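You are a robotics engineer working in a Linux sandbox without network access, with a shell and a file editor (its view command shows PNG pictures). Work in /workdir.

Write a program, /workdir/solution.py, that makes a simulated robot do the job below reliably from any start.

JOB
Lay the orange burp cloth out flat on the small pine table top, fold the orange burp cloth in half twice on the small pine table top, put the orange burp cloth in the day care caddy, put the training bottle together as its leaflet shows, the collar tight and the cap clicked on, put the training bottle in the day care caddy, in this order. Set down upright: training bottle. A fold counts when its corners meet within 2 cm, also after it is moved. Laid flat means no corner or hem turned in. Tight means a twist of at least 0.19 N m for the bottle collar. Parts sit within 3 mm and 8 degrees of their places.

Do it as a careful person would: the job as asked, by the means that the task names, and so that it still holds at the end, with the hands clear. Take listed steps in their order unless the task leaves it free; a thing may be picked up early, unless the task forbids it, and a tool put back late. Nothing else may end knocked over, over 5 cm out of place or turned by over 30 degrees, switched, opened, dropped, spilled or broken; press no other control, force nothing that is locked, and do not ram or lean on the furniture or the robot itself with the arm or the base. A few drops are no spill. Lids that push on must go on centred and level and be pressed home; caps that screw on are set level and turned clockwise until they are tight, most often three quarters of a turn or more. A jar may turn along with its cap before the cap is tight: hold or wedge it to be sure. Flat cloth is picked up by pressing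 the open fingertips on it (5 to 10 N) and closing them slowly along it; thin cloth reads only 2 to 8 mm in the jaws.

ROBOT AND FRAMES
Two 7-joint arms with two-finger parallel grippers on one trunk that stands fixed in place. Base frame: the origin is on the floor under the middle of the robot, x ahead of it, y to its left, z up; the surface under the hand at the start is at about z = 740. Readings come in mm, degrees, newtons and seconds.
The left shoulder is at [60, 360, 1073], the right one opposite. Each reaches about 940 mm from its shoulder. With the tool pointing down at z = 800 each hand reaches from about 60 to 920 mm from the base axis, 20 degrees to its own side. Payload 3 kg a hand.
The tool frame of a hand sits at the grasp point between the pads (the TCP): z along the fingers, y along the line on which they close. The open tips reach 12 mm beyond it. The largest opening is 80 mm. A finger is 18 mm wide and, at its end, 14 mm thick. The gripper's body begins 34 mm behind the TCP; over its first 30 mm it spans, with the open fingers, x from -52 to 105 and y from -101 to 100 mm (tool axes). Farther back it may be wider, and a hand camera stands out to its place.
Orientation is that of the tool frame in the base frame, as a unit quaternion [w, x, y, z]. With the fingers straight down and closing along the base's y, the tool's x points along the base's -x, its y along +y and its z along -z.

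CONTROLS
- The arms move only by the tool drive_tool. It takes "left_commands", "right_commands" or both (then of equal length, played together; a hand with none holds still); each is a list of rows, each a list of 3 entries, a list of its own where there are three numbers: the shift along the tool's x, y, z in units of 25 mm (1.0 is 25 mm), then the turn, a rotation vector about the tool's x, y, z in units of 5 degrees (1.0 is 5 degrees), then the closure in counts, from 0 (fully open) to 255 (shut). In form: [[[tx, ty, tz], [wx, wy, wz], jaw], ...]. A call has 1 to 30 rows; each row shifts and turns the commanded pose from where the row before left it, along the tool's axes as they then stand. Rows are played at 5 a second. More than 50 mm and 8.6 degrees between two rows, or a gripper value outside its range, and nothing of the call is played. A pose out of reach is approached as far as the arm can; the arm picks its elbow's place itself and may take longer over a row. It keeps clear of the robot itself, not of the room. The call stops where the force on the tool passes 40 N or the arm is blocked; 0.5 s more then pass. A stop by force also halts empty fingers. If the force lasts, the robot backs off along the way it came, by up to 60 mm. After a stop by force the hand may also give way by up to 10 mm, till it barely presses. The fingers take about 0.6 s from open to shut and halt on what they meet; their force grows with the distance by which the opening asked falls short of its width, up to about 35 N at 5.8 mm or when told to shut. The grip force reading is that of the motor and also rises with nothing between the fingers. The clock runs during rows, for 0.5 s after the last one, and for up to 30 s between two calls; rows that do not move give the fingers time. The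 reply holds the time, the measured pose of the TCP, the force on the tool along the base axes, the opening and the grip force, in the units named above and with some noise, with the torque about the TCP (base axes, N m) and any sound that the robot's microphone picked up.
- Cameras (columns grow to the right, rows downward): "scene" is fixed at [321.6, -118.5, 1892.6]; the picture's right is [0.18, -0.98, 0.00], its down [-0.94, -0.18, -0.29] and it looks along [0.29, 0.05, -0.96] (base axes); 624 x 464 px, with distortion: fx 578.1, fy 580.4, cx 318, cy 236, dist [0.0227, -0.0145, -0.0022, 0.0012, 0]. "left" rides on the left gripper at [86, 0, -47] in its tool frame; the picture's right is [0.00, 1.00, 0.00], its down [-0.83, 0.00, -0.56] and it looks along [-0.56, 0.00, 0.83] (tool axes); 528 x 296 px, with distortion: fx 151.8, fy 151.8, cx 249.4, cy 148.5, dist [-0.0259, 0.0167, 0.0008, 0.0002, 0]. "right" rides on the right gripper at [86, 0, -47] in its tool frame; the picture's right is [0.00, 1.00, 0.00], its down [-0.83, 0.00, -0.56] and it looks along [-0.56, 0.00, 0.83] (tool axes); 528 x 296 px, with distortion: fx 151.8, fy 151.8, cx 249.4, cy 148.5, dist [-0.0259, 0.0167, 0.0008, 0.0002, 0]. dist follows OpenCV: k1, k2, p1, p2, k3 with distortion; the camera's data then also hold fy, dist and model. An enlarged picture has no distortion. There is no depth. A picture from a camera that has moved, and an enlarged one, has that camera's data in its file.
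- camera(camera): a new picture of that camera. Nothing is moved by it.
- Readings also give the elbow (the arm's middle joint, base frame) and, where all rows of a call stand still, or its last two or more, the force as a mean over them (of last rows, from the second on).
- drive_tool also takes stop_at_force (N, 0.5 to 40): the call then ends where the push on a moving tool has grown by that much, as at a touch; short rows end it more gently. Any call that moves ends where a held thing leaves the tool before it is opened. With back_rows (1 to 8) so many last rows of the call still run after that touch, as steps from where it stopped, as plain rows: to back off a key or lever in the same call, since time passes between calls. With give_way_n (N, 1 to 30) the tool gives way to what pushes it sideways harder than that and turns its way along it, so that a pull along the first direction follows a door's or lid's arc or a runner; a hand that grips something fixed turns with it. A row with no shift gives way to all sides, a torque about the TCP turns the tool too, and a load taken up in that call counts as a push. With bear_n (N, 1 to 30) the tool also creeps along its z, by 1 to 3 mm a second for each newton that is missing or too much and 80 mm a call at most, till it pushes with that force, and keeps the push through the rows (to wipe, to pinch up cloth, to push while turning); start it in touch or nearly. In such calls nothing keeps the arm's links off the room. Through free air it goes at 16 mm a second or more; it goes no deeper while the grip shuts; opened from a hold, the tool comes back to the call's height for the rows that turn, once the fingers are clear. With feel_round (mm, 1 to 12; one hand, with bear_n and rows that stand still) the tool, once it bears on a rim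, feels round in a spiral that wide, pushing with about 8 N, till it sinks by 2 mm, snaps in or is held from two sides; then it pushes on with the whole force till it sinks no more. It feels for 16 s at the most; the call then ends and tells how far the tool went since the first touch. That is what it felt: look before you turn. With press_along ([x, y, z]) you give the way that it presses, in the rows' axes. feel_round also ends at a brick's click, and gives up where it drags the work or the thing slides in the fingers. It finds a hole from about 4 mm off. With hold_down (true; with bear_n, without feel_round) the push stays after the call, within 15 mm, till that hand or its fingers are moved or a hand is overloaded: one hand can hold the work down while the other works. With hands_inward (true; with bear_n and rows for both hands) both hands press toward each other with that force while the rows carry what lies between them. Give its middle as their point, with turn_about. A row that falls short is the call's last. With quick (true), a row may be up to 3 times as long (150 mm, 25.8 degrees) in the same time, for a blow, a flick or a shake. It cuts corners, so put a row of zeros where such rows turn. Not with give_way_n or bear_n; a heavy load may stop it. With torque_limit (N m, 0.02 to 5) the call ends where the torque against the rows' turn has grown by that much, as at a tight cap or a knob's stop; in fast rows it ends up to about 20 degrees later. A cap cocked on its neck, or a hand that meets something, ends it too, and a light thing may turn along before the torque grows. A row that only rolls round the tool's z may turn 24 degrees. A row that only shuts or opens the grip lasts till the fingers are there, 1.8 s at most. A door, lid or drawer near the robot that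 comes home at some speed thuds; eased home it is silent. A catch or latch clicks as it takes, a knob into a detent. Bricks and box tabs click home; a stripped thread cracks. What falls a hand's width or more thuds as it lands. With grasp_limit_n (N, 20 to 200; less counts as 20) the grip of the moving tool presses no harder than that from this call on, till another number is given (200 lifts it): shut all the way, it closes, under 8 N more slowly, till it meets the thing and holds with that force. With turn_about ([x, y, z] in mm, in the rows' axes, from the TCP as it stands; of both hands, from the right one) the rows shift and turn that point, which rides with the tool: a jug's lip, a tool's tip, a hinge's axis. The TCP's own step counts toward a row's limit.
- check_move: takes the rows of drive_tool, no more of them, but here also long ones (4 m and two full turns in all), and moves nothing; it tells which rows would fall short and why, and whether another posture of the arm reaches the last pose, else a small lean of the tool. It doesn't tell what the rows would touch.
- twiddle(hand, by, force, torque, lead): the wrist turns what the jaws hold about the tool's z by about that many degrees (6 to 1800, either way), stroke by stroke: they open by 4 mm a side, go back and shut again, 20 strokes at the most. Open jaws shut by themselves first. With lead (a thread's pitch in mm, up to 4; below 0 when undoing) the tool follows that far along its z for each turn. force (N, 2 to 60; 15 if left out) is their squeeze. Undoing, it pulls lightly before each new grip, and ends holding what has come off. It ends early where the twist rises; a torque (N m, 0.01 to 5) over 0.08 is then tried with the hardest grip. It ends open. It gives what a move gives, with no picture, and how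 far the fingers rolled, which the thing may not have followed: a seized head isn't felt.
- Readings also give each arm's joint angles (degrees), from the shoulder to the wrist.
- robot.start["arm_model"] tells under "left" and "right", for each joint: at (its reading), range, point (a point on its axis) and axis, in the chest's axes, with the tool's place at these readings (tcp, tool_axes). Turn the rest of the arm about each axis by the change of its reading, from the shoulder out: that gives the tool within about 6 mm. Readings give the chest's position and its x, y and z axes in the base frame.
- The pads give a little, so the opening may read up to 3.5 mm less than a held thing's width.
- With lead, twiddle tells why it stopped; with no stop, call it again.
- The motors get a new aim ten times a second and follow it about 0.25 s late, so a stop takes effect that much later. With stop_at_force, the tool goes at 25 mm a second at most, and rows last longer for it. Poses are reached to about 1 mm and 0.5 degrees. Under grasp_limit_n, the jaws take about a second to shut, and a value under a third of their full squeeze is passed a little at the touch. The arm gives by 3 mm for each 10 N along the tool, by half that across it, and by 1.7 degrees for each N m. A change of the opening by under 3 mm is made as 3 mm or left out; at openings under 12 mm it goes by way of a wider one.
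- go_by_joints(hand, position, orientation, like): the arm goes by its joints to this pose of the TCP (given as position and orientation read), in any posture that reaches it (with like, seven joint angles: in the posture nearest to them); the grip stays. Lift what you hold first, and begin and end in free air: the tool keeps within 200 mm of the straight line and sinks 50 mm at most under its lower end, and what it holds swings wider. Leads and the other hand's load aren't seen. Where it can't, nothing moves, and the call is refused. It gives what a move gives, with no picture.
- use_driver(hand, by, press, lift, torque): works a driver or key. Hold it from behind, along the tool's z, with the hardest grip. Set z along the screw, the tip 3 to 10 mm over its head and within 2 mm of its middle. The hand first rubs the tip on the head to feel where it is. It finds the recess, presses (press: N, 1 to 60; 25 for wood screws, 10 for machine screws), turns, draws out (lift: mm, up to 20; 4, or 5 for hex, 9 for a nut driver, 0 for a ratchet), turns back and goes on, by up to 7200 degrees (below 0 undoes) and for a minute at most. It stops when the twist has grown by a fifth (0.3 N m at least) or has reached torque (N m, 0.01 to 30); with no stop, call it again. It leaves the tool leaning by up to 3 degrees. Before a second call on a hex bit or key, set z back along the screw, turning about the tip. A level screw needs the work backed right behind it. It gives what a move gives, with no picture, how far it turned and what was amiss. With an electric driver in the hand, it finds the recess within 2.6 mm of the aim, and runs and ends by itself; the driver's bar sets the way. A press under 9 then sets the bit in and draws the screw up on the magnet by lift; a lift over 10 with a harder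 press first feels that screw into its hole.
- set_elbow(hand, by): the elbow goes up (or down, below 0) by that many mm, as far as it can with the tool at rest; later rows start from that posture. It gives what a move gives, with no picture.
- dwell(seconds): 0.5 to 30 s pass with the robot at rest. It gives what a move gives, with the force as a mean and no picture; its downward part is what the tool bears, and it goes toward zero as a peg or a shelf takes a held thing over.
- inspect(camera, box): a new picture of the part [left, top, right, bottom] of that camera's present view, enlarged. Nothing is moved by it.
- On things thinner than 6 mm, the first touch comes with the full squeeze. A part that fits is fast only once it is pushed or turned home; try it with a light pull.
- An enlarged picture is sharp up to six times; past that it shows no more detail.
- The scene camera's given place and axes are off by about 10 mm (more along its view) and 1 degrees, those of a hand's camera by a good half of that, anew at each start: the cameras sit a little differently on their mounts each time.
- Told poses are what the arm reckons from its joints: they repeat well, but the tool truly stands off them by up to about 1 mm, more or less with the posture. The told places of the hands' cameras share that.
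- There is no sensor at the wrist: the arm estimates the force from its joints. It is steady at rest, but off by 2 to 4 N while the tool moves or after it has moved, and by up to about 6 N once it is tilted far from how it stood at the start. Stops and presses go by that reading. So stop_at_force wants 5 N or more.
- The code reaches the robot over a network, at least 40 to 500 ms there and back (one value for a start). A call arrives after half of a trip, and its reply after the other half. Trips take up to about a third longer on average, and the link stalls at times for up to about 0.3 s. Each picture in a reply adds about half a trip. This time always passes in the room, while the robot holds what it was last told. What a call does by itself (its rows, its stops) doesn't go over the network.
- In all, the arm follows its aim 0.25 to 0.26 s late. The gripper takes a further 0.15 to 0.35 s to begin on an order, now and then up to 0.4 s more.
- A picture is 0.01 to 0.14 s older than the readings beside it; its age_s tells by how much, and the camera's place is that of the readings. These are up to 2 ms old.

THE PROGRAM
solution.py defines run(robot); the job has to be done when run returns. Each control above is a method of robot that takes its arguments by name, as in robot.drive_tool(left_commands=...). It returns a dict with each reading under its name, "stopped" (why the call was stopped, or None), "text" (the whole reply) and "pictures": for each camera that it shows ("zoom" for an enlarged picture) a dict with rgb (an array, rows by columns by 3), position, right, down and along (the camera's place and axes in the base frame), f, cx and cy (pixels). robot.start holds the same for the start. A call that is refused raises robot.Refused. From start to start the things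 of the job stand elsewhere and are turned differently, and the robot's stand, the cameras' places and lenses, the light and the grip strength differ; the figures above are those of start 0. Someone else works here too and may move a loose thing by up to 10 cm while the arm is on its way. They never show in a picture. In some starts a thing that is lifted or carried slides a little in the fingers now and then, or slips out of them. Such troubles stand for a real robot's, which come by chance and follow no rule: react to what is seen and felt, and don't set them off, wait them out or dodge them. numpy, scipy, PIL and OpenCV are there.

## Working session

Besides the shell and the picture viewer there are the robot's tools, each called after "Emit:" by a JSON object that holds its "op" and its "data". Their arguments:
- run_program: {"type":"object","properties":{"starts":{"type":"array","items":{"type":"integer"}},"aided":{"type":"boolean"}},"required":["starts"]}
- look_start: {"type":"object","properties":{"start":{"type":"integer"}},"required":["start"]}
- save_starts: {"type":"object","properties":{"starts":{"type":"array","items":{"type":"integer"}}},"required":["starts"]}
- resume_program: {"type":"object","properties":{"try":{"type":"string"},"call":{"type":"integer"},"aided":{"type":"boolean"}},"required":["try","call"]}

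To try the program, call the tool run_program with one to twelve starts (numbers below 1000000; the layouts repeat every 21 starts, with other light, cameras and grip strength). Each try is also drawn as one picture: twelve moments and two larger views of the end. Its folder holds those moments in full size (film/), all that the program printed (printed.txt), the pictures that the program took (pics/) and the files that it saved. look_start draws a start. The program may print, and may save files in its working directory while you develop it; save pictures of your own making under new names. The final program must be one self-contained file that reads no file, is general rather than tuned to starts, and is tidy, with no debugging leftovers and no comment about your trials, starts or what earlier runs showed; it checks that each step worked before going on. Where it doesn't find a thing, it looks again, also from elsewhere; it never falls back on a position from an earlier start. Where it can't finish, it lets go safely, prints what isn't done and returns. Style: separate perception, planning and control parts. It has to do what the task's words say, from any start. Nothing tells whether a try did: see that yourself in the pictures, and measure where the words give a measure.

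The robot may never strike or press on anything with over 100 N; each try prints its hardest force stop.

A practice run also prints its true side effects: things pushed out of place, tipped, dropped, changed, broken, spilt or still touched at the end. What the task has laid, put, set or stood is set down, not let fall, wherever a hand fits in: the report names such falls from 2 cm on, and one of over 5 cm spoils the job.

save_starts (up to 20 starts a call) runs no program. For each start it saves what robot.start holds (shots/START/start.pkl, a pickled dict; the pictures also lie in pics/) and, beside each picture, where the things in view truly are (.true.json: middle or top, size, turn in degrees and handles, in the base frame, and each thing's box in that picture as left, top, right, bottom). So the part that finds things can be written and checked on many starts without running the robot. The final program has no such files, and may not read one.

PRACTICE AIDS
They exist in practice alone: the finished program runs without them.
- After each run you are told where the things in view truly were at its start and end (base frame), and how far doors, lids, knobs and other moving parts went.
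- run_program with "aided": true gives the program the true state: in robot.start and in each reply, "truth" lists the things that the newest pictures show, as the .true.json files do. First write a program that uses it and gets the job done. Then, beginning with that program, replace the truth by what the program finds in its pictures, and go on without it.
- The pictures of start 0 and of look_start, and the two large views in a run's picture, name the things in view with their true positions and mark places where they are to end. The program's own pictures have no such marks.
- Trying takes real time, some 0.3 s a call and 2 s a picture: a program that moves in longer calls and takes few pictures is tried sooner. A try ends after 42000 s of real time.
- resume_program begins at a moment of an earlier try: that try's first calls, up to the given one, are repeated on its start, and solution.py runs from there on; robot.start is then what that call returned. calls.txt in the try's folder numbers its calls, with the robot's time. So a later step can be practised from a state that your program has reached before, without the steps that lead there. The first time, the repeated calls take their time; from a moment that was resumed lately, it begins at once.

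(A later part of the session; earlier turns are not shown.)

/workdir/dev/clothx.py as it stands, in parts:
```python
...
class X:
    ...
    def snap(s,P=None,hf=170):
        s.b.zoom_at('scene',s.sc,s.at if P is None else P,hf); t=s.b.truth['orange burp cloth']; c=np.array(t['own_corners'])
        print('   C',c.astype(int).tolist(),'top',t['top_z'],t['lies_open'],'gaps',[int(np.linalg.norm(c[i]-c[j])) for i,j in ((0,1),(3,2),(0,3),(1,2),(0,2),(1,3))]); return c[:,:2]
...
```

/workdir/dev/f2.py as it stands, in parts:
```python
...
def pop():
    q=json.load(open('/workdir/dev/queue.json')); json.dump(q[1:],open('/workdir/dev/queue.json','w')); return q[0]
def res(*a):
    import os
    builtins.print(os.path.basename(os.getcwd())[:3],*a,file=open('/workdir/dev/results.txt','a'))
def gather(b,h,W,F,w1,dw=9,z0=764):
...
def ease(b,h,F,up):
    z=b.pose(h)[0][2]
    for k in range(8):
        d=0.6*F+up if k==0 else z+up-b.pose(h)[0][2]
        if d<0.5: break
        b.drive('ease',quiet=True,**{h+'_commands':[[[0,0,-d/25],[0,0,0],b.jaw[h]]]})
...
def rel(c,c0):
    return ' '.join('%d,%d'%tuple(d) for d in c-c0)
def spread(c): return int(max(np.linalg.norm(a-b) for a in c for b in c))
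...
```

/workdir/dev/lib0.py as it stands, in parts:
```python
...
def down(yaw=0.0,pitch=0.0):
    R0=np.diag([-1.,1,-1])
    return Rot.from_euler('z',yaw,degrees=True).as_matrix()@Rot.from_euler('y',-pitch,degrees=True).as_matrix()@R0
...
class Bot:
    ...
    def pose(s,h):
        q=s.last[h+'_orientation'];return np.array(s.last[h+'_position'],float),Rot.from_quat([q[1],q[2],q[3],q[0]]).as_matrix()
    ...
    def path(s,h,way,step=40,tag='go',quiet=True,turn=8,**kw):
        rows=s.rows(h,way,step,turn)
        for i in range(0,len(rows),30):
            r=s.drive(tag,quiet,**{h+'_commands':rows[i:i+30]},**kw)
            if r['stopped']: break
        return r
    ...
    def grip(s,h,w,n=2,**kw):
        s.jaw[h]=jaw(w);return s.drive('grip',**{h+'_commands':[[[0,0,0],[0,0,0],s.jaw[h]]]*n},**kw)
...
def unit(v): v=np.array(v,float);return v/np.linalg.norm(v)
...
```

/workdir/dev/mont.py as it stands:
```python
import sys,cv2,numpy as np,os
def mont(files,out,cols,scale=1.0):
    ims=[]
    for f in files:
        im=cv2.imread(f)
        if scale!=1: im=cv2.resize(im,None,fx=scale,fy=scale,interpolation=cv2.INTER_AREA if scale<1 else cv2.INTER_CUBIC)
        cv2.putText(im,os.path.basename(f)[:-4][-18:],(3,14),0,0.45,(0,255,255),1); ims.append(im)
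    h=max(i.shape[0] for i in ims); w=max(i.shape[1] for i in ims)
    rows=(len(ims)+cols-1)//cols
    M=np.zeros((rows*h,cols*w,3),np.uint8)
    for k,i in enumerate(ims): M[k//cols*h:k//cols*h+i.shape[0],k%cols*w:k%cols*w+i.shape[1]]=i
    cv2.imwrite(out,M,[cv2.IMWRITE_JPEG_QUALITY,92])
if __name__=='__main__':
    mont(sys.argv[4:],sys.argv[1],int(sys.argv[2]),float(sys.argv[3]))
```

View /workdir/view/a.jpg

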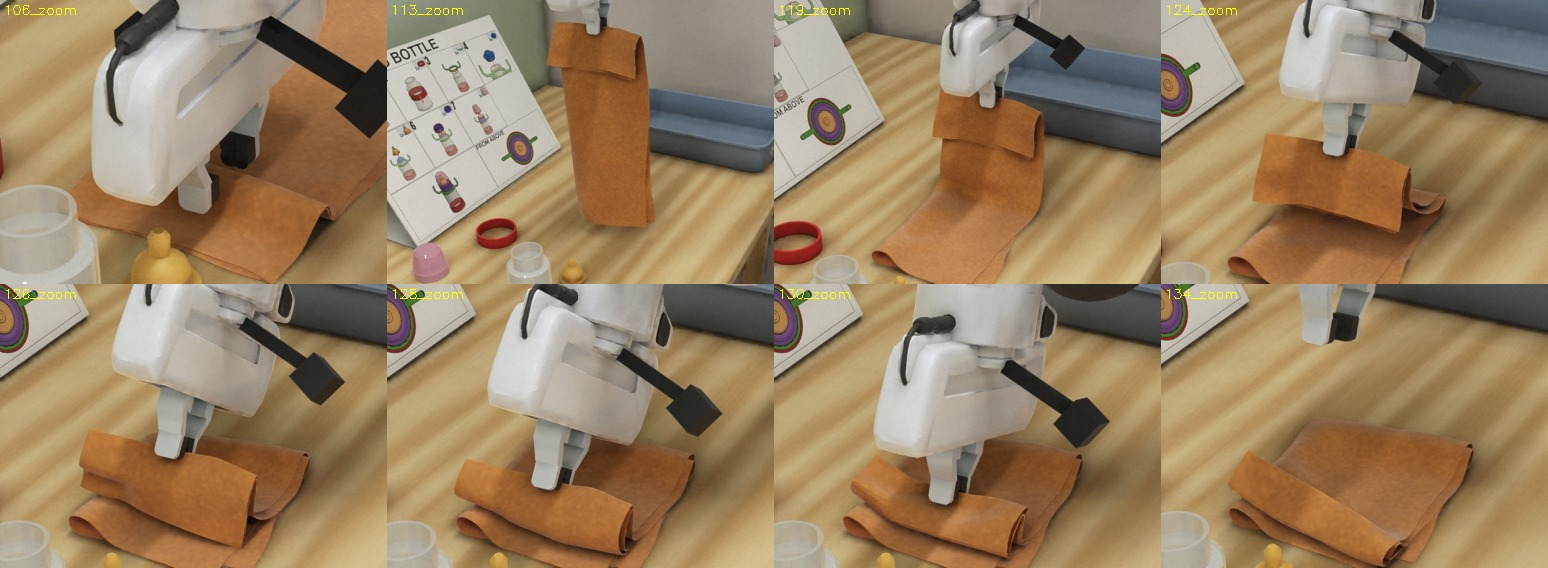

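```bash
cd /workdir; tail -3 runs/040_start15/calls.txt; cat > solution.py <<'E'
import sys; sys.path.insert(0,'/workdir/dev')
from f2 import *
def run(robot):
    o=dict(W=60,inside=10,F=8); o.update(e:=pop()); res(e)
    x=X(robot); b=x.b; h='right'; c=x.snap(); b.jaw={'left':255,'right':255}
    def C(tag,**k):
        x.snap(**k); C=np.array(b.truth['orange burp cloth']['own_corners']); res(tag,spread(C),C.round().astype(int).tolist(),'top',b.truth['orange burp cloth']['top_z'],b.last['right_width'],b.last['right_elbow']); return C
    K=np.array(b.truth['orange burp cloth']['corners'])[:,:2]; res(K.tolist()); K=K[np.argsort(K[:,1])]
    rm=K[2:].mean(0); v=unit(rm-K[:2].mean(0)); yaw=np.degrees(np.arctan2(v[1],v[0]))-90
    P=rm-o['inside']*v; b.jaw[h]=jaw(o['W'])
    for z in (850,790): b.go(h,[*P,z],down(yaw),25)
    if o['F']: gather(b,h,o['W'],o['F'],0,z0=770); ease(b,h,o['F'],3)
    else: b.go(h,[*P,758],None,5); b.grip(h,0,n=3)
    C('grip',P=[*P,760],hf=80)
    b.go(h,[*(P-20*v),800],None,8); b.go(h,[*(P-120*v),940],None,12); b.go(h,[*(P-120*v),1020],None,15); C('hang',P=[*(P-120*v),920],hf=130)
    R=down(-90); y=-395
    b.go(h,[500,y,1020],R,20,turn=6)
    for X_,z in ((500,955),(535,915),(680,795),(700,776)): b.go(h,[X_,y,z],R,12)
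    b.cam('right'); C('laid',P=[620,y,790],hf=150)
    b.go(h,[620,y,775],R,6); C('wall',P=[620,y,790],hf=150)
    b.grip(h,24,n=1,quiet=True); b.rel(h,[20,0,15],5); b.rel(h,[0,0,200],30); b.go(h,[620,y,950],R); b.cam('right'); C('final',P=[620,y,770],hf=150)
E
echo '[{"F":10},{"F":0}]' > dev/queue.json; : > dev/results.txt
```

```text
92 143.0 s drive_tool
93 144.7 s drive_tool
94 144.8 s inspect
```

Emit:
{"op": "resume_program", "data": {"try": "040_start15", "call": 93, "aided": true}}

```text
start 15: the program ran to its end; ended at 192 s after 29 calls; force stops 1, the hardest at 42 N; side effects: none; picture: runs/045_start15/film.png
truly, at the start (base frame, mm): orange burp cloth middle [606.0, -102.0, 751.0], its own corners [[505.0, -196.0, 741.0], [737.0, -275.0, 746.0], [709.0, -6.0, 741.0], [475.0, 71.0, 742.0]], 59% lying open; small pine table top top [760.0, -82.0, 740.0], turned 90.0 degrees; day caddy top [620.0, -395.0, 744.0], turned -90.0 degrees; training bottle middle [621.0, 231.0, 789.0], turned 8.0 degrees; name band middle [774.0, 111.0, 749.0], turned 20.0 degrees; handle ring middle [487.0, 285.0, 757.0], turned -90.0 degrees; air vent middle [473.0, 146.0, 751.0], turned 128.0 degrees; bottle nipple middle [608.0, 148.0, 758.0], turned 151.0 degrees; bottle collar middle [636.0, 323.0, 752.0], turned -114.0 degrees; travel cap middle [807.0, 231.0, 761.0], turned -62.0 degrees; day care caddy middle [620.0, -395.0, 770.0], turned -90.0 degrees; lemon bar middle [550.0, 483.0, 754.0], turned -89.0 degrees; chocolate chip blondie middle [660.0, 483.0, 754.0], turned -93.0 degrees; small baking sheet middle [605.0, 520.0, 746.0], turned -90.0 degrees; fudge brownie middle [550.0, 558.0, 754.0], turned -87.0 degrees; raspberry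 bar middle [660.0, 558.0, 754.0], turned -91.0 degrees
truly, at the end (base frame, mm): orange burp cloth middle [593.0, -392.0, 749.0], its own corners [[501.0, -317.0, 745.0], [504.0, -319.0, 745.0], [523.0, -322.0, 745.0], [531.0, -314.0, 745.0]], 26% lying open; small pine table top top [760.0, -82.0, 740.0], turned 90.0 degrees; day caddy top [620.0, -395.0, 744.0], turned -90.0 degrees; training bottle middle [621.0, 231.0, 789.0], turned 8.0 degrees; name band middle [776.0, 112.0, 749.0], turned 19.0 degrees; handle ring middle [487.0, 285.0, 757.0], turned -90.0 degrees; air vent middle [473.0, 146.0, 751.0], turned 128.0 degrees; bottle nipple middle [608.0, 148.0, 758.0], turned 151.0 degrees; bottle collar middle [636.0, 323.0, 752.0], turned -114.0 degrees; travel cap middle [807.0, 231.0, 761.0], turned -62.0 degrees; day care caddy middle [620.0, -395.0, 770.0], turned -90.0 degrees
```

Emit:
{"op": "resume_program", "data": {"try": "040_start15", "call": 93, "aided": true}}

```text
start 15: the program ran to its end; ended at 186 s after 26 calls; force stops 0; side effects: none; picture: runs/046_start15/film.png
truly, at the start (base frame, mm): orange burp cloth middle [606.0, -102.0, 751.0], its own corners [[505.0, -196.0, 741.0], [737.0, -275.0, 746.0], [709.0, -6.0, 741.0], [475.0, 71.0, 742.0]], 59% lying open; small pine table top top [760.0, -82.0, 740.0], turned 90.0 degrees; day caddy top [620.0, -395.0, 744.0], turned -90.0 degrees; training bottle middle [621.0, 231.0, 789.0], turned 8.0 degrees; name band middle [774.0, 111.0, 749.0], turned 20.0 degrees; handle ring middle [487.0, 285.0, 757.0], turned -90.0 degrees; air vent middle [473.0, 146.0, 751.0], turned 128.0 degrees; bottle nipple middle [608.0, 148.0, 758.0], turned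 151.0 degrees; bottle collar middle [636.0, 323.0, 752.0], turned -114.0 degrees; travel cap middle [807.0, 231.0, 761.0], turned -62.0 degrees; day care caddy middle [620.0, -395.0, 770.0], turned -90.0 degrees; lemon bar middle [550.0, 483.0, 754.0], turned -89.0 degrees; chocolate chip blondie middle [660.0, 483.0, 754.0], turned -93.0 degrees; small baking sheet middle [605.0, 520.0, 746.0], turned -90.0 degrees; fudge brownie middle [550.0, 558.0, 754.0], turned -87.0 degrees; raspberry bar middle [660.0, 558.0, 754.0], turned -91.0 degrees
truly, at the end (base frame, mm): orange burp cloth middle [567.0, -393.0, 749.0], its own corners [[475.0, -325.0, 746.0], [474.0, -332.0, 745.0], [487.0, -324.0, 745.0], [495.0, -322.0, 745.0]], 25% lying open; small pine table top top [760.0, -82.0, 740.0], turned 90.0 degrees; day caddy top [620.0, -395.0, 744.0], turned -90.0 degrees; training bottle middle [621.0, 231.0, 789.0], turned 8.0 degrees; name band middle [776.0, 112.0, 749.0], turned 19.0 degrees; handle ring middle [487.0, 285.0, 757.0], turned -90.0 degrees; air vent middle [473.0, 146.0, 751.0], turned 128.0 degrees; bottle nipple middle [608.0, 148.0, 758.0], turned 151.0 degrees; bottle collar middle [636.0, 323.0, 752.0], turned -114.0 degrees; travel cap middle [807.0, 231.0, 761.0], turned -62.0 degrees; day care caddy middle [620.0, -395.0, 770.0], turned -90.0 degrees
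```

```bash
cd /workdir; cat dev/results.txt; python3 dev/mont.py view/a.jpg 4 0.6 $(for r in $(ls -d runs/* | tail -2); do ls $r/pics/*zoom.png | sed -n '2p;3p;6p'; ls $r/pics/*right.png | tail -1; done)
```

```text
045 {'F': 10}
045 [[550.0, 40.0], [570.0, -149.0], [701.0, -130.0], [679.0, 41.0]]
045 grip 11 [[564, -118, 744], [569, -119, 741], [571, -110, 741], [566, -108, 741]] top 784.0 3.1 [304.0, -200.0, 1220.1]
045 hang 57 [[569, -119, 863], [567, -95, 862], [576, -87, 867], [561, -62, 862]] top 1041.0 3.1 [215.0, -289.9, 1352.0]
045 laid 30 [[557, -328, 745], [560, -330, 745], [579, -331, 745], [587, -322, 745]] top 796.0 3.1 [331.0, -353.8, 1254.9]
045 wall 30 [[501, -317, 745], [504, -319, 745], [523, -322, 745], [531, -314, 745]] top 799.0 3.1 [298.1, -353.9, 1297.1]
045 final 30 [[501, -317, 745], [504, -319, 745], [523, -322, 745], [531, -314, 745]] top 774.0 24.1 [202.0, -357.9, 1366.9]
046 {'F': 0}
046 [[550.0, 40.0], [570.0, -149.0], [701.0, -130.0], [679.0, 41.0]]
046 grip 14 [[570, -135, 744], [575, -136, 741], [575, -125, 741], [570, -122, 741]] top 776.0 3.1 [305.0, -200.0, 1218.8]
046 hang 18 [[575, -107, 844], [578, -95, 843], [571, -91, 849], [568, -90, 846]] top 1033.0 3.1 [216.1, -289.9, 1351.0]
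046 laid 22 [[539, -332, 746], [539, -339, 745], [551, -330, 745], [559, -329, 745]] top 790.0 3.1 [332.1, -349.9, 1254.0]
046 wall 23 [[475, -325, 746], [474, -332, 745], [487, -324, 745], [495, -322, 745]] top 791.0 3.1 [299.1, -350.1, 1296.0]
046 final 23 [[475, -325, 746], [474, -332, 745], [487, -324, 745], [495, -322, 745]] top 778.0 24.1 [202.2, -356.1, 1366.9]
```

View /workdir/view/a.jpg

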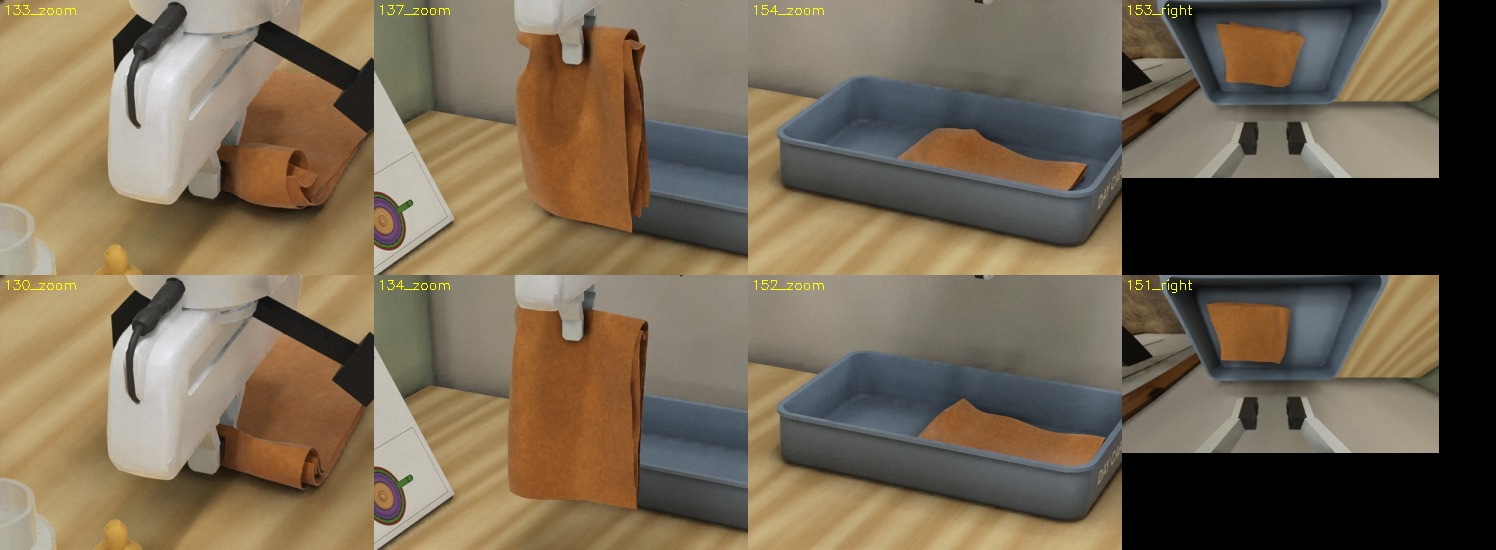

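```bash
cd /workdir; cat >> dev/f2.py <<'E'
def run3(robot):
    o=dict(dx=68,bias=0,F=24,w1=0,up=0,push=128,pull=30,dw=8,carry=1); o.update(e:=pop()); res(e)
    x=X(robot); b=x.b; h='right'; c=x.snap(); b.jaw={'left':255,'right':255}
    def C(tag,**k):
        x.snap(**k); C=np.array(b.truth['orange burp cloth']['own_corners']); res('  ',tag,spread(C),(C-b.pose(h)[0]*[1,1,0]-[0,0,741]).round().astype(int).tolist(),b.truth['orange burp cloth']['top_z'],b.last['right_width']); return C
    v=unit(c[2]+c[3]-c[0]-c[1]); u=np.array([v[1],-v[0]]); yaw=np.degrees(np.arctan2(u[1],u[0]))
    P=c.mean(0)+o['dx']*u+o['bias']*v; b.jaw[h]=jaw(78)
    for z in (850,785): b.go(h,[*P,z],down(yaw),25)
    b.go(h,[*P,770],None,8); b.go(h,[*P,764],None,8)
    gather(b,h,78,o['F'],o['w1'],dw=o['dw']); ease(b,h,o['F'],o['up']+1); b.grip(h,0,n=2)
    R=down(0); X0=P[0]; wall=-290
    b.rel(h,[0,0,25],8); b.go(h,[*P,965],R,14); b.go(h,[X0,wall+45,965],R,25)
    for y,z in ((45,930),(80,905),(235,790),(250,768)): b.go(h,[X0,wall+y,z],R,12)
    C('laid',P=[X0,-170,760],hf=110)
    b.go(h,[X0,wall+o['push'],767],R,6); C('wall',P=[X0,-170,760],hf=110)
    y=wall+o['push']+o['pull']; b.go(h,[X0,y,767],R,6)
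    b.grip(h,24,n=1,quiet=True); b.rel(h,[0,20,15],5); b.go(h,[X0,y,900],R,30); C('table',P=[X0,-170,760],hf=110)
    if not o['carry']: return
    K=np.array(b.truth['orange burp cloth']['corners'])[:,:2]; K=K[np.argsort(K[:,1])]; rm=K[2:].mean(0); res('   ridge',rm-[X0,y])
    P=np.array([X0,rm[1]-10]); b.jaw[h]=jaw(60); b.go(h,[*P,790],R,25); b.go(h,[*P,758],None,5); b.grip(h,0,n=3)
    b.go(h,[*P,800],None,8); b.go(h,[*(P-[0,40]),940],None,12); b.go(h,[*(P-[0,40]),1020],None,15)
    R=down(-90); y=-400; wall=454
    b.go(h,[500,y,1020],R,20,turn=6)
    for X_,z in ((45,945),(80,915),(228,795),(245,776)): b.go(h,[wall+X_,y,z],R,12)
    C('laid',P=[620,y,790],hf=150)
    b.go(h,[wall+o['push'],y,775],R,6); C('wall',P=[620,y,790],hf=150)
    b.rel(h,[o['pull'],0,0],6)
    b.grip(h,24,n=1,quiet=True); b.rel(h,[20,0,15],5); b.rel(h,[0,0,150],30); b.cam('right'); C('final',P=[620,y,770],hf=150)
E
cat > solution.py <<'E'
import sys; sys.path.insert(0,'/workdir/dev')
from f2 import run3 as run
E
echo '[{"dx":68,"bias":0},{"dx":74,"bias":2,"F":22},{"dx":66,"bias":1,"w1":20,"up":3}]' > dev/queue.json; : > dev/results.txt
```

```text
(no output)
```

Emit:
{"op": "resume_program", "data": {"try": "029_start15", "call": 72, "aided": true}}

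```text
start 15: the program ran to its end; ended at 192 s after 48 calls; force stops 0; side effects: none; picture: runs/047_start15/film.png
truly, at the start (base frame, mm): orange burp cloth middle [606.0, -102.0, 751.0], its own corners [[505.0, -196.0, 741.0], [737.0, -275.0, 746.0], [709.0, -6.0, 741.0], [475.0, 71.0, 742.0]], 59% lying open; small pine table top top [760.0, -82.0, 740.0], turned 90.0 degrees; day caddy top [620.0, -395.0, 744.0], turned -90.0 degrees; training bottle middle [621.0, 231.0, 789.0], turned 8.0 degrees; name band middle [774.0, 111.0, 749.0], turned 20.0 degrees; handle ring middle [487.0, 285.0, 757.0], turned -90.0 degrees; air vent middle [473.0, 146.0, 751.0], turned 128.0 degrees; bottle nipple middle [608.0, 148.0, 758.0], turned 151.0 degrees; bottle collar middle [636.0, 323.0, 752.0], turned -114.0 degrees; travel cap middle [807.0, 231.0, 761.0], turned -62.0 degrees; day care caddy middle [620.0, -395.0, 770.0], turned -90.0 degrees; lemon bar middle [550.0, 483.0, 754.0], turned -89.0 degrees; chocolate chip blondie middle [660.0, 483.0, 754.0], turned -93.0 degrees; small baking sheet middle [605.0, 520.0, 746.0], turned -90.0 degrees; fudge brownie middle [550.0, 558.0, 754.0], turned -87.0 degrees; raspberry bar middle [660.0, 558.0, 754.0], turned -91.0 degrees
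truly, at the end (base frame, mm): orange burp cloth middle [559.0, -403.0, 751.0], its own corners [[461.0, -331.0, 745.0], [455.0, -357.0, 745.0], [461.0, -397.0, 745.0], [488.0, -356.0, 745.0]], 28% lying open; small pine table top top [760.0, -82.0, 740.0], turned 90.0 degrees; day caddy top [620.0, -395.0, 744.0], turned -90.0 degrees; training bottle middle [621.0, 231.0, 789.0], turned 8.0 degrees; name band middle [776.0, 112.0, 749.0], turned 19.0 degrees; handle ring middle [487.0, 285.0, 757.0], turned -90.0 degrees; air vent middle [473.0, 146.0, 751.0], turned 128.0 degrees; bottle nipple middle [608.0, 148.0, 758.0], turned 151.0 degrees; bottle collar middle [636.0, 323.0, 752.0], turned -114.0 degrees; travel cap middle [807.0, 231.0, 761.0], turned -62.0 degrees; day care caddy middle [620.0, -395.0, 770.0], turned -90.0 degrees
```

Emit:
{"op": "resume_program", "data": {"try": "029_start15", "call": 72, "aided": true}}

```text
start 15: the program ran to its end; ended at 192 s after 48 calls; force stops 0; side effects: none; picture: runs/048_start15/film.png
truly, at the start (base frame, mm): orange burp cloth middle [606.0, -102.0, 751.0], its own corners [[505.0, -196.0, 741.0], [737.0, -275.0, 746.0], [709.0, -6.0, 741.0], [475.0, 71.0, 742.0]], 59% lying open; small pine table top top [760.0, -82.0, 740.0], turned 90.0 degrees; day caddy top [620.0, -395.0, 744.0], turned -90.0 degrees; training bottle middle [621.0, 231.0, 789.0], turned 8.0 degrees; name band middle [774.0, 111.0, 749.0], turned 20.0 degrees; handle ring middle [487.0, 285.0, 757.0], turned -90.0 degrees; air vent middle [473.0, 146.0, 751.0], turned 128.0 degrees; bottle nipple middle [608.0, 148.0, 758.0], turned 151.0 degrees; bottle collar middle [636.0, 323.0, 752.0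], turned -114.0 degrees; travel cap middle [807.0, 231.0, 761.0], turned -62.0 degrees; day care caddy middle [620.0, -395.0, 770.0], turned -90.0 degrees; lemon bar middle [550.0, 483.0, 754.0], turned -89.0 degrees; chocolate chip blondie middle [660.0, 483.0, 754.0], turned -93.0 degrees; small baking sheet middle [605.0, 520.0, 746.0], turned -90.0 degrees; fudge brownie middle [550.0, 558.0, 754.0], turned -87.0 degrees; raspberry bar middle [660.0, 558.0, 754.0], turned -91.0 degrees
truly, at the end (base frame, mm): orange burp cloth middle [569.0, -388.0, 751.0], its own corners [[460.0, -331.0, 746.0], [462.0, -332.0, 745.0], [500.0, -329.0, 745.0], [502.0, -334.0, 745.0]], 26% lying open; small pine table top top [760.0, -82.0, 740.0], turned 90.0 degrees; day caddy top [620.0, -395.0, 744.0], turned -90.0 degrees; training bottle middle [621.0, 231.0, 789.0], turned 8.0 degrees; name band middle [776.0, 112.0, 749.0], turned 19.0 degrees; handle ring middle [487.0, 285.0, 757.0], turned -90.0 degrees; air vent middle [473.0, 146.0, 751.0], turned 128.0 degrees; bottle nipple middle [608.0, 148.0, 758.0], turned 151.0 degrees; bottle collar middle [636.0, 323.0, 752.0], turned -114.0 degrees; travel cap middle [807.0, 231.0, 761.0], turned -62.0 degrees; day care caddy middle [620.0, -395.0, 770.0], turned -90.0 degrees
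```

Emit:
{"op": "resume_program", "data": {"try": "029_start15", "call": 72, "aided": true}}

```text
start 15: the program ran to its end; ended at 184 s after 47 calls; force stops 0; side effects: none; picture: runs/049_start15/film.png
truly, at the start (base frame, mm): orange burp cloth middle [606.0, -102.0, 751.0], its own corners [[505.0, -196.0, 741.0], [737.0, -275.0, 746.0], [709.0, -6.0, 741.0], [475.0, 71.0, 742.0]], 59% lying open; small pine table top top [760.0, -82.0, 740.0], turned 90.0 degrees; day caddy top [620.0, -395.0, 744.0], turned -90.0 degrees; training bottle middle [621.0, 231.0, 789.0], turned 8.0 degrees; name band middle [774.0, 111.0, 749.0], turned 20.0 degrees; handle ring middle [487.0, 285.0, 757.0], turned -90.0 degrees; air vent middle [473.0, 146.0, 751.0], turned 128.0 degrees; bottle nipple middle [608.0, 148.0, 758.0], turned 151.0 degrees; bottle collar middle [636.0, 323.0, 752.0], turned -114.0 degrees; travel cap middle [807.0, 231.0, 761.0], turned -62.0 degrees; day care caddy middle [620.0, -395.0, 770.0], turned -90.0 degrees; lemon bar middle [550.0, 483.0, 754.0], turned -89.0 degrees; chocolate chip blondie middle [660.0, 483.0, 754.0], turned -93.0 degrees; small baking sheet middle [605.0, 520.0, 746.0], turned -90.0 degrees; fudge brownie middle [550.0, 558.0, 754.0], turned -87.0 degrees; raspberry bar middle [660.0, 558.0, 754.0], turned -91.0 degrees
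truly, at the end (base frame, mm): orange burp cloth middle [550.0, -396.0, 750.0], its own corners [[489.0, -294.0, 746.0], [460.0, -318.0, 745.0], [469.0, -374.0, 745.0], [467.0, -353.0, 745.0]], 30% lying open; small pine table top top [760.0, -82.0, 740.0], turned 90.0 degrees; day caddy top [620.0, -395.0, 744.0], turned -90.0 degrees; training bottle middle [621.0, 231.0, 789.0], turned 8.0 degrees; name band middle [776.0, 112.0, 749.0], turned 19.0 degrees; handle ring middle [487.0, 285.0, 757.0], turned -90.0 degrees; air vent middle [473.0, 146.0, 751.0], turned 128.0 degrees; bottle nipple middle [608.0, 148.0, 758.0], turned 151.0 degrees; bottle collar middle [636.0, 323.0, 752.0], turned -114.0 degrees; travel cap middle [807.0, 231.0, 761.0], turned -62.0 degrees; day care caddy middle [620.0, -395.0, 770.0], turned -90.0 degrees
```

```bash
cd /workdir; cat dev/results.txt; python3 dev/mont.py view/a.jpg 4 0.55 $(for r in $(ls -d runs/* | tail -3); do ls $r/pics/*zoom.png | sed -n '2p;3p;4p;7p'; done)
```

```text
047 {'dx': 68, 'bias': 0}
047    laid 45 [[-106, -127, 0], [-87, -148, 0], [-65, -146, 0], [-77, -117, 0]] 789.0 3.4
047    wall 49 [[-129, -69, 0], [-114, -95, 0], [-82, -86, 0], [-88, -57, 0]] 787.0 3.4
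047    table 49 [[-124, -103, 0], [-109, -127, 0], [-76, -116, 0], [-85, -87, 0]] 779.0 24.4
047    ridge [-6.97 34.5 ]
047    laid 66 [[-151, 68, 4], [-169, 40, 4], [-155, 2, 4], [-122, 44, 3]] 797.0 2.5
047    wall 65 [[-126, 73, 6], [-126, 47, 4], [-126, 8, 4], [-101, 47, 17]] 796.0 2.5
047    final 66 [[-171, 70, 4], [-177, 44, 4], [-171, 4, 4], [-144, 45, 4]] 782.0 24.4
048 {'dx': 74, 'bias': 2, 'F': 22}
048    laid 25 [[-70, -166, 1], [-68, -166, 0], [-64, -147, 0], [-68, -141, 0]] 784.0 2.5
048    wall 30 [[-67, -102, 0], [-65, -98, 0], [-62, -77, 0], [-67, -72, 0]] 784.0 2.5
048    table 29 [[-66, -131, 0], [-65, -127, 0], [-62, -107, 0], [-67, -102, 0]] 785.0 23.5
048    ridge [-18.9  34. ]
048    laid 43 [[-169, 52, 4], [-165, 52, 4], [-128, 60, 4], [-126, 54, 3]] 793.0 3.1
048    wall 37 [[-126, 77, 5], [-126, 76, 4], [-92, 76, 5], [-90, 71, 4]] 792.0 2.8
048    final 42 [[-171, 69, 5], [-169, 68, 4], [-131, 71, 4], [-129, 66, 4]] 788.0 24.1
049 {'dx': 66, 'bias': 1, 'w1': 20, 'up': 3}
049    laid 84 [[-103, -120, 0], [-86, -146, 0], [-36, -172, 0], [-50, -148, 0]] 787.0 2.5
049    wall 68 [[-92, -108, 2], [-72, -127, 0], [-26, -127, 2], [-36, -127, 2]] 779.0 2.5
049    table 71 [[-93, -129, 0], [-74, -151, 0], [-27, -157, 0], [-39, -150, 2]] 776.0 24.4
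049    ridge [ 1.57 29.  ]
049    laid 83 [[-128, 103, 4], [-156, 80, 4], [-158, 25, 4], [-150, 45, 4]] 785.0 2.2
049    wall 81 [[-93, 106, 4], [-122, 84, 4], [-114, 27, 4], [-116, 48, 4]] 785.0 2.2
049    final 82 [[-144, 106, 5], [-173, 82, 4], [-164, 26, 4], [-166, 47, 4]] 777.0 24.1
```

View /workdir/view/a.jpg

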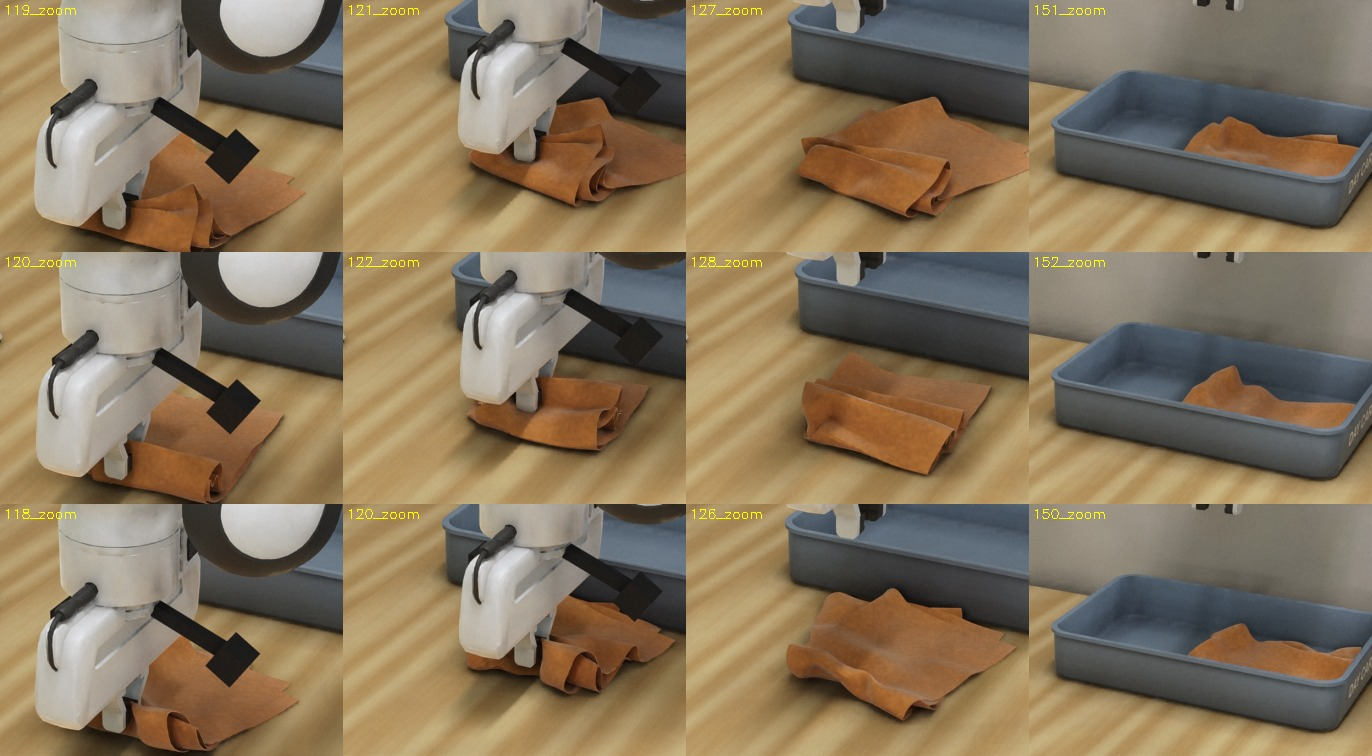

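```bash
cd /workdir; tail -2 runs/033_start15/calls.txt; cat > solution.py <<'E'
import sys; sys.path.insert(0,'/workdir/dev')
from f2 import *
def run(robot):
    x=X(robot); b=x.b; h='right'; c=x.snap(); b.jaw={'left':255,'right':0}
    def C(tag,**k):
        x.snap(**k); C=np.array(b.truth['orange burp cloth']['own_corners']); res(tag,spread(C),C.round().astype(int).tolist(),'top',b.truth['orange burp cloth']['top_z']); return C
    K=np.array(b.truth['orange burp cloth']['corners'])[:,:2]; res(K.tolist()); K=K[np.argsort(K[:,1])]; rm=K[2:].mean(0)
    R=down(-90)
    b.go(h,[rm[0],rm[1]+25,850],R); b.go(h,[rm[0],rm[1]+25,775],R,15); b.go(h,[rm[0],rm[1]+25,755],R,5)
    for y in (-20,-80,-90,-100,-110,-120):
        b.go(h,[rm[0],y,755],R,6); C(y,P=[630,y-80,760],hf=100)
    b.rel(h,[0,25,10],6); b.rel(h,[0,0,120]); C('final',P=[630,-200,760],hf=100)
E
: > dev/results.txt
```

```text
117 183.0 s drive_tool
118 183.1 s inspect
```

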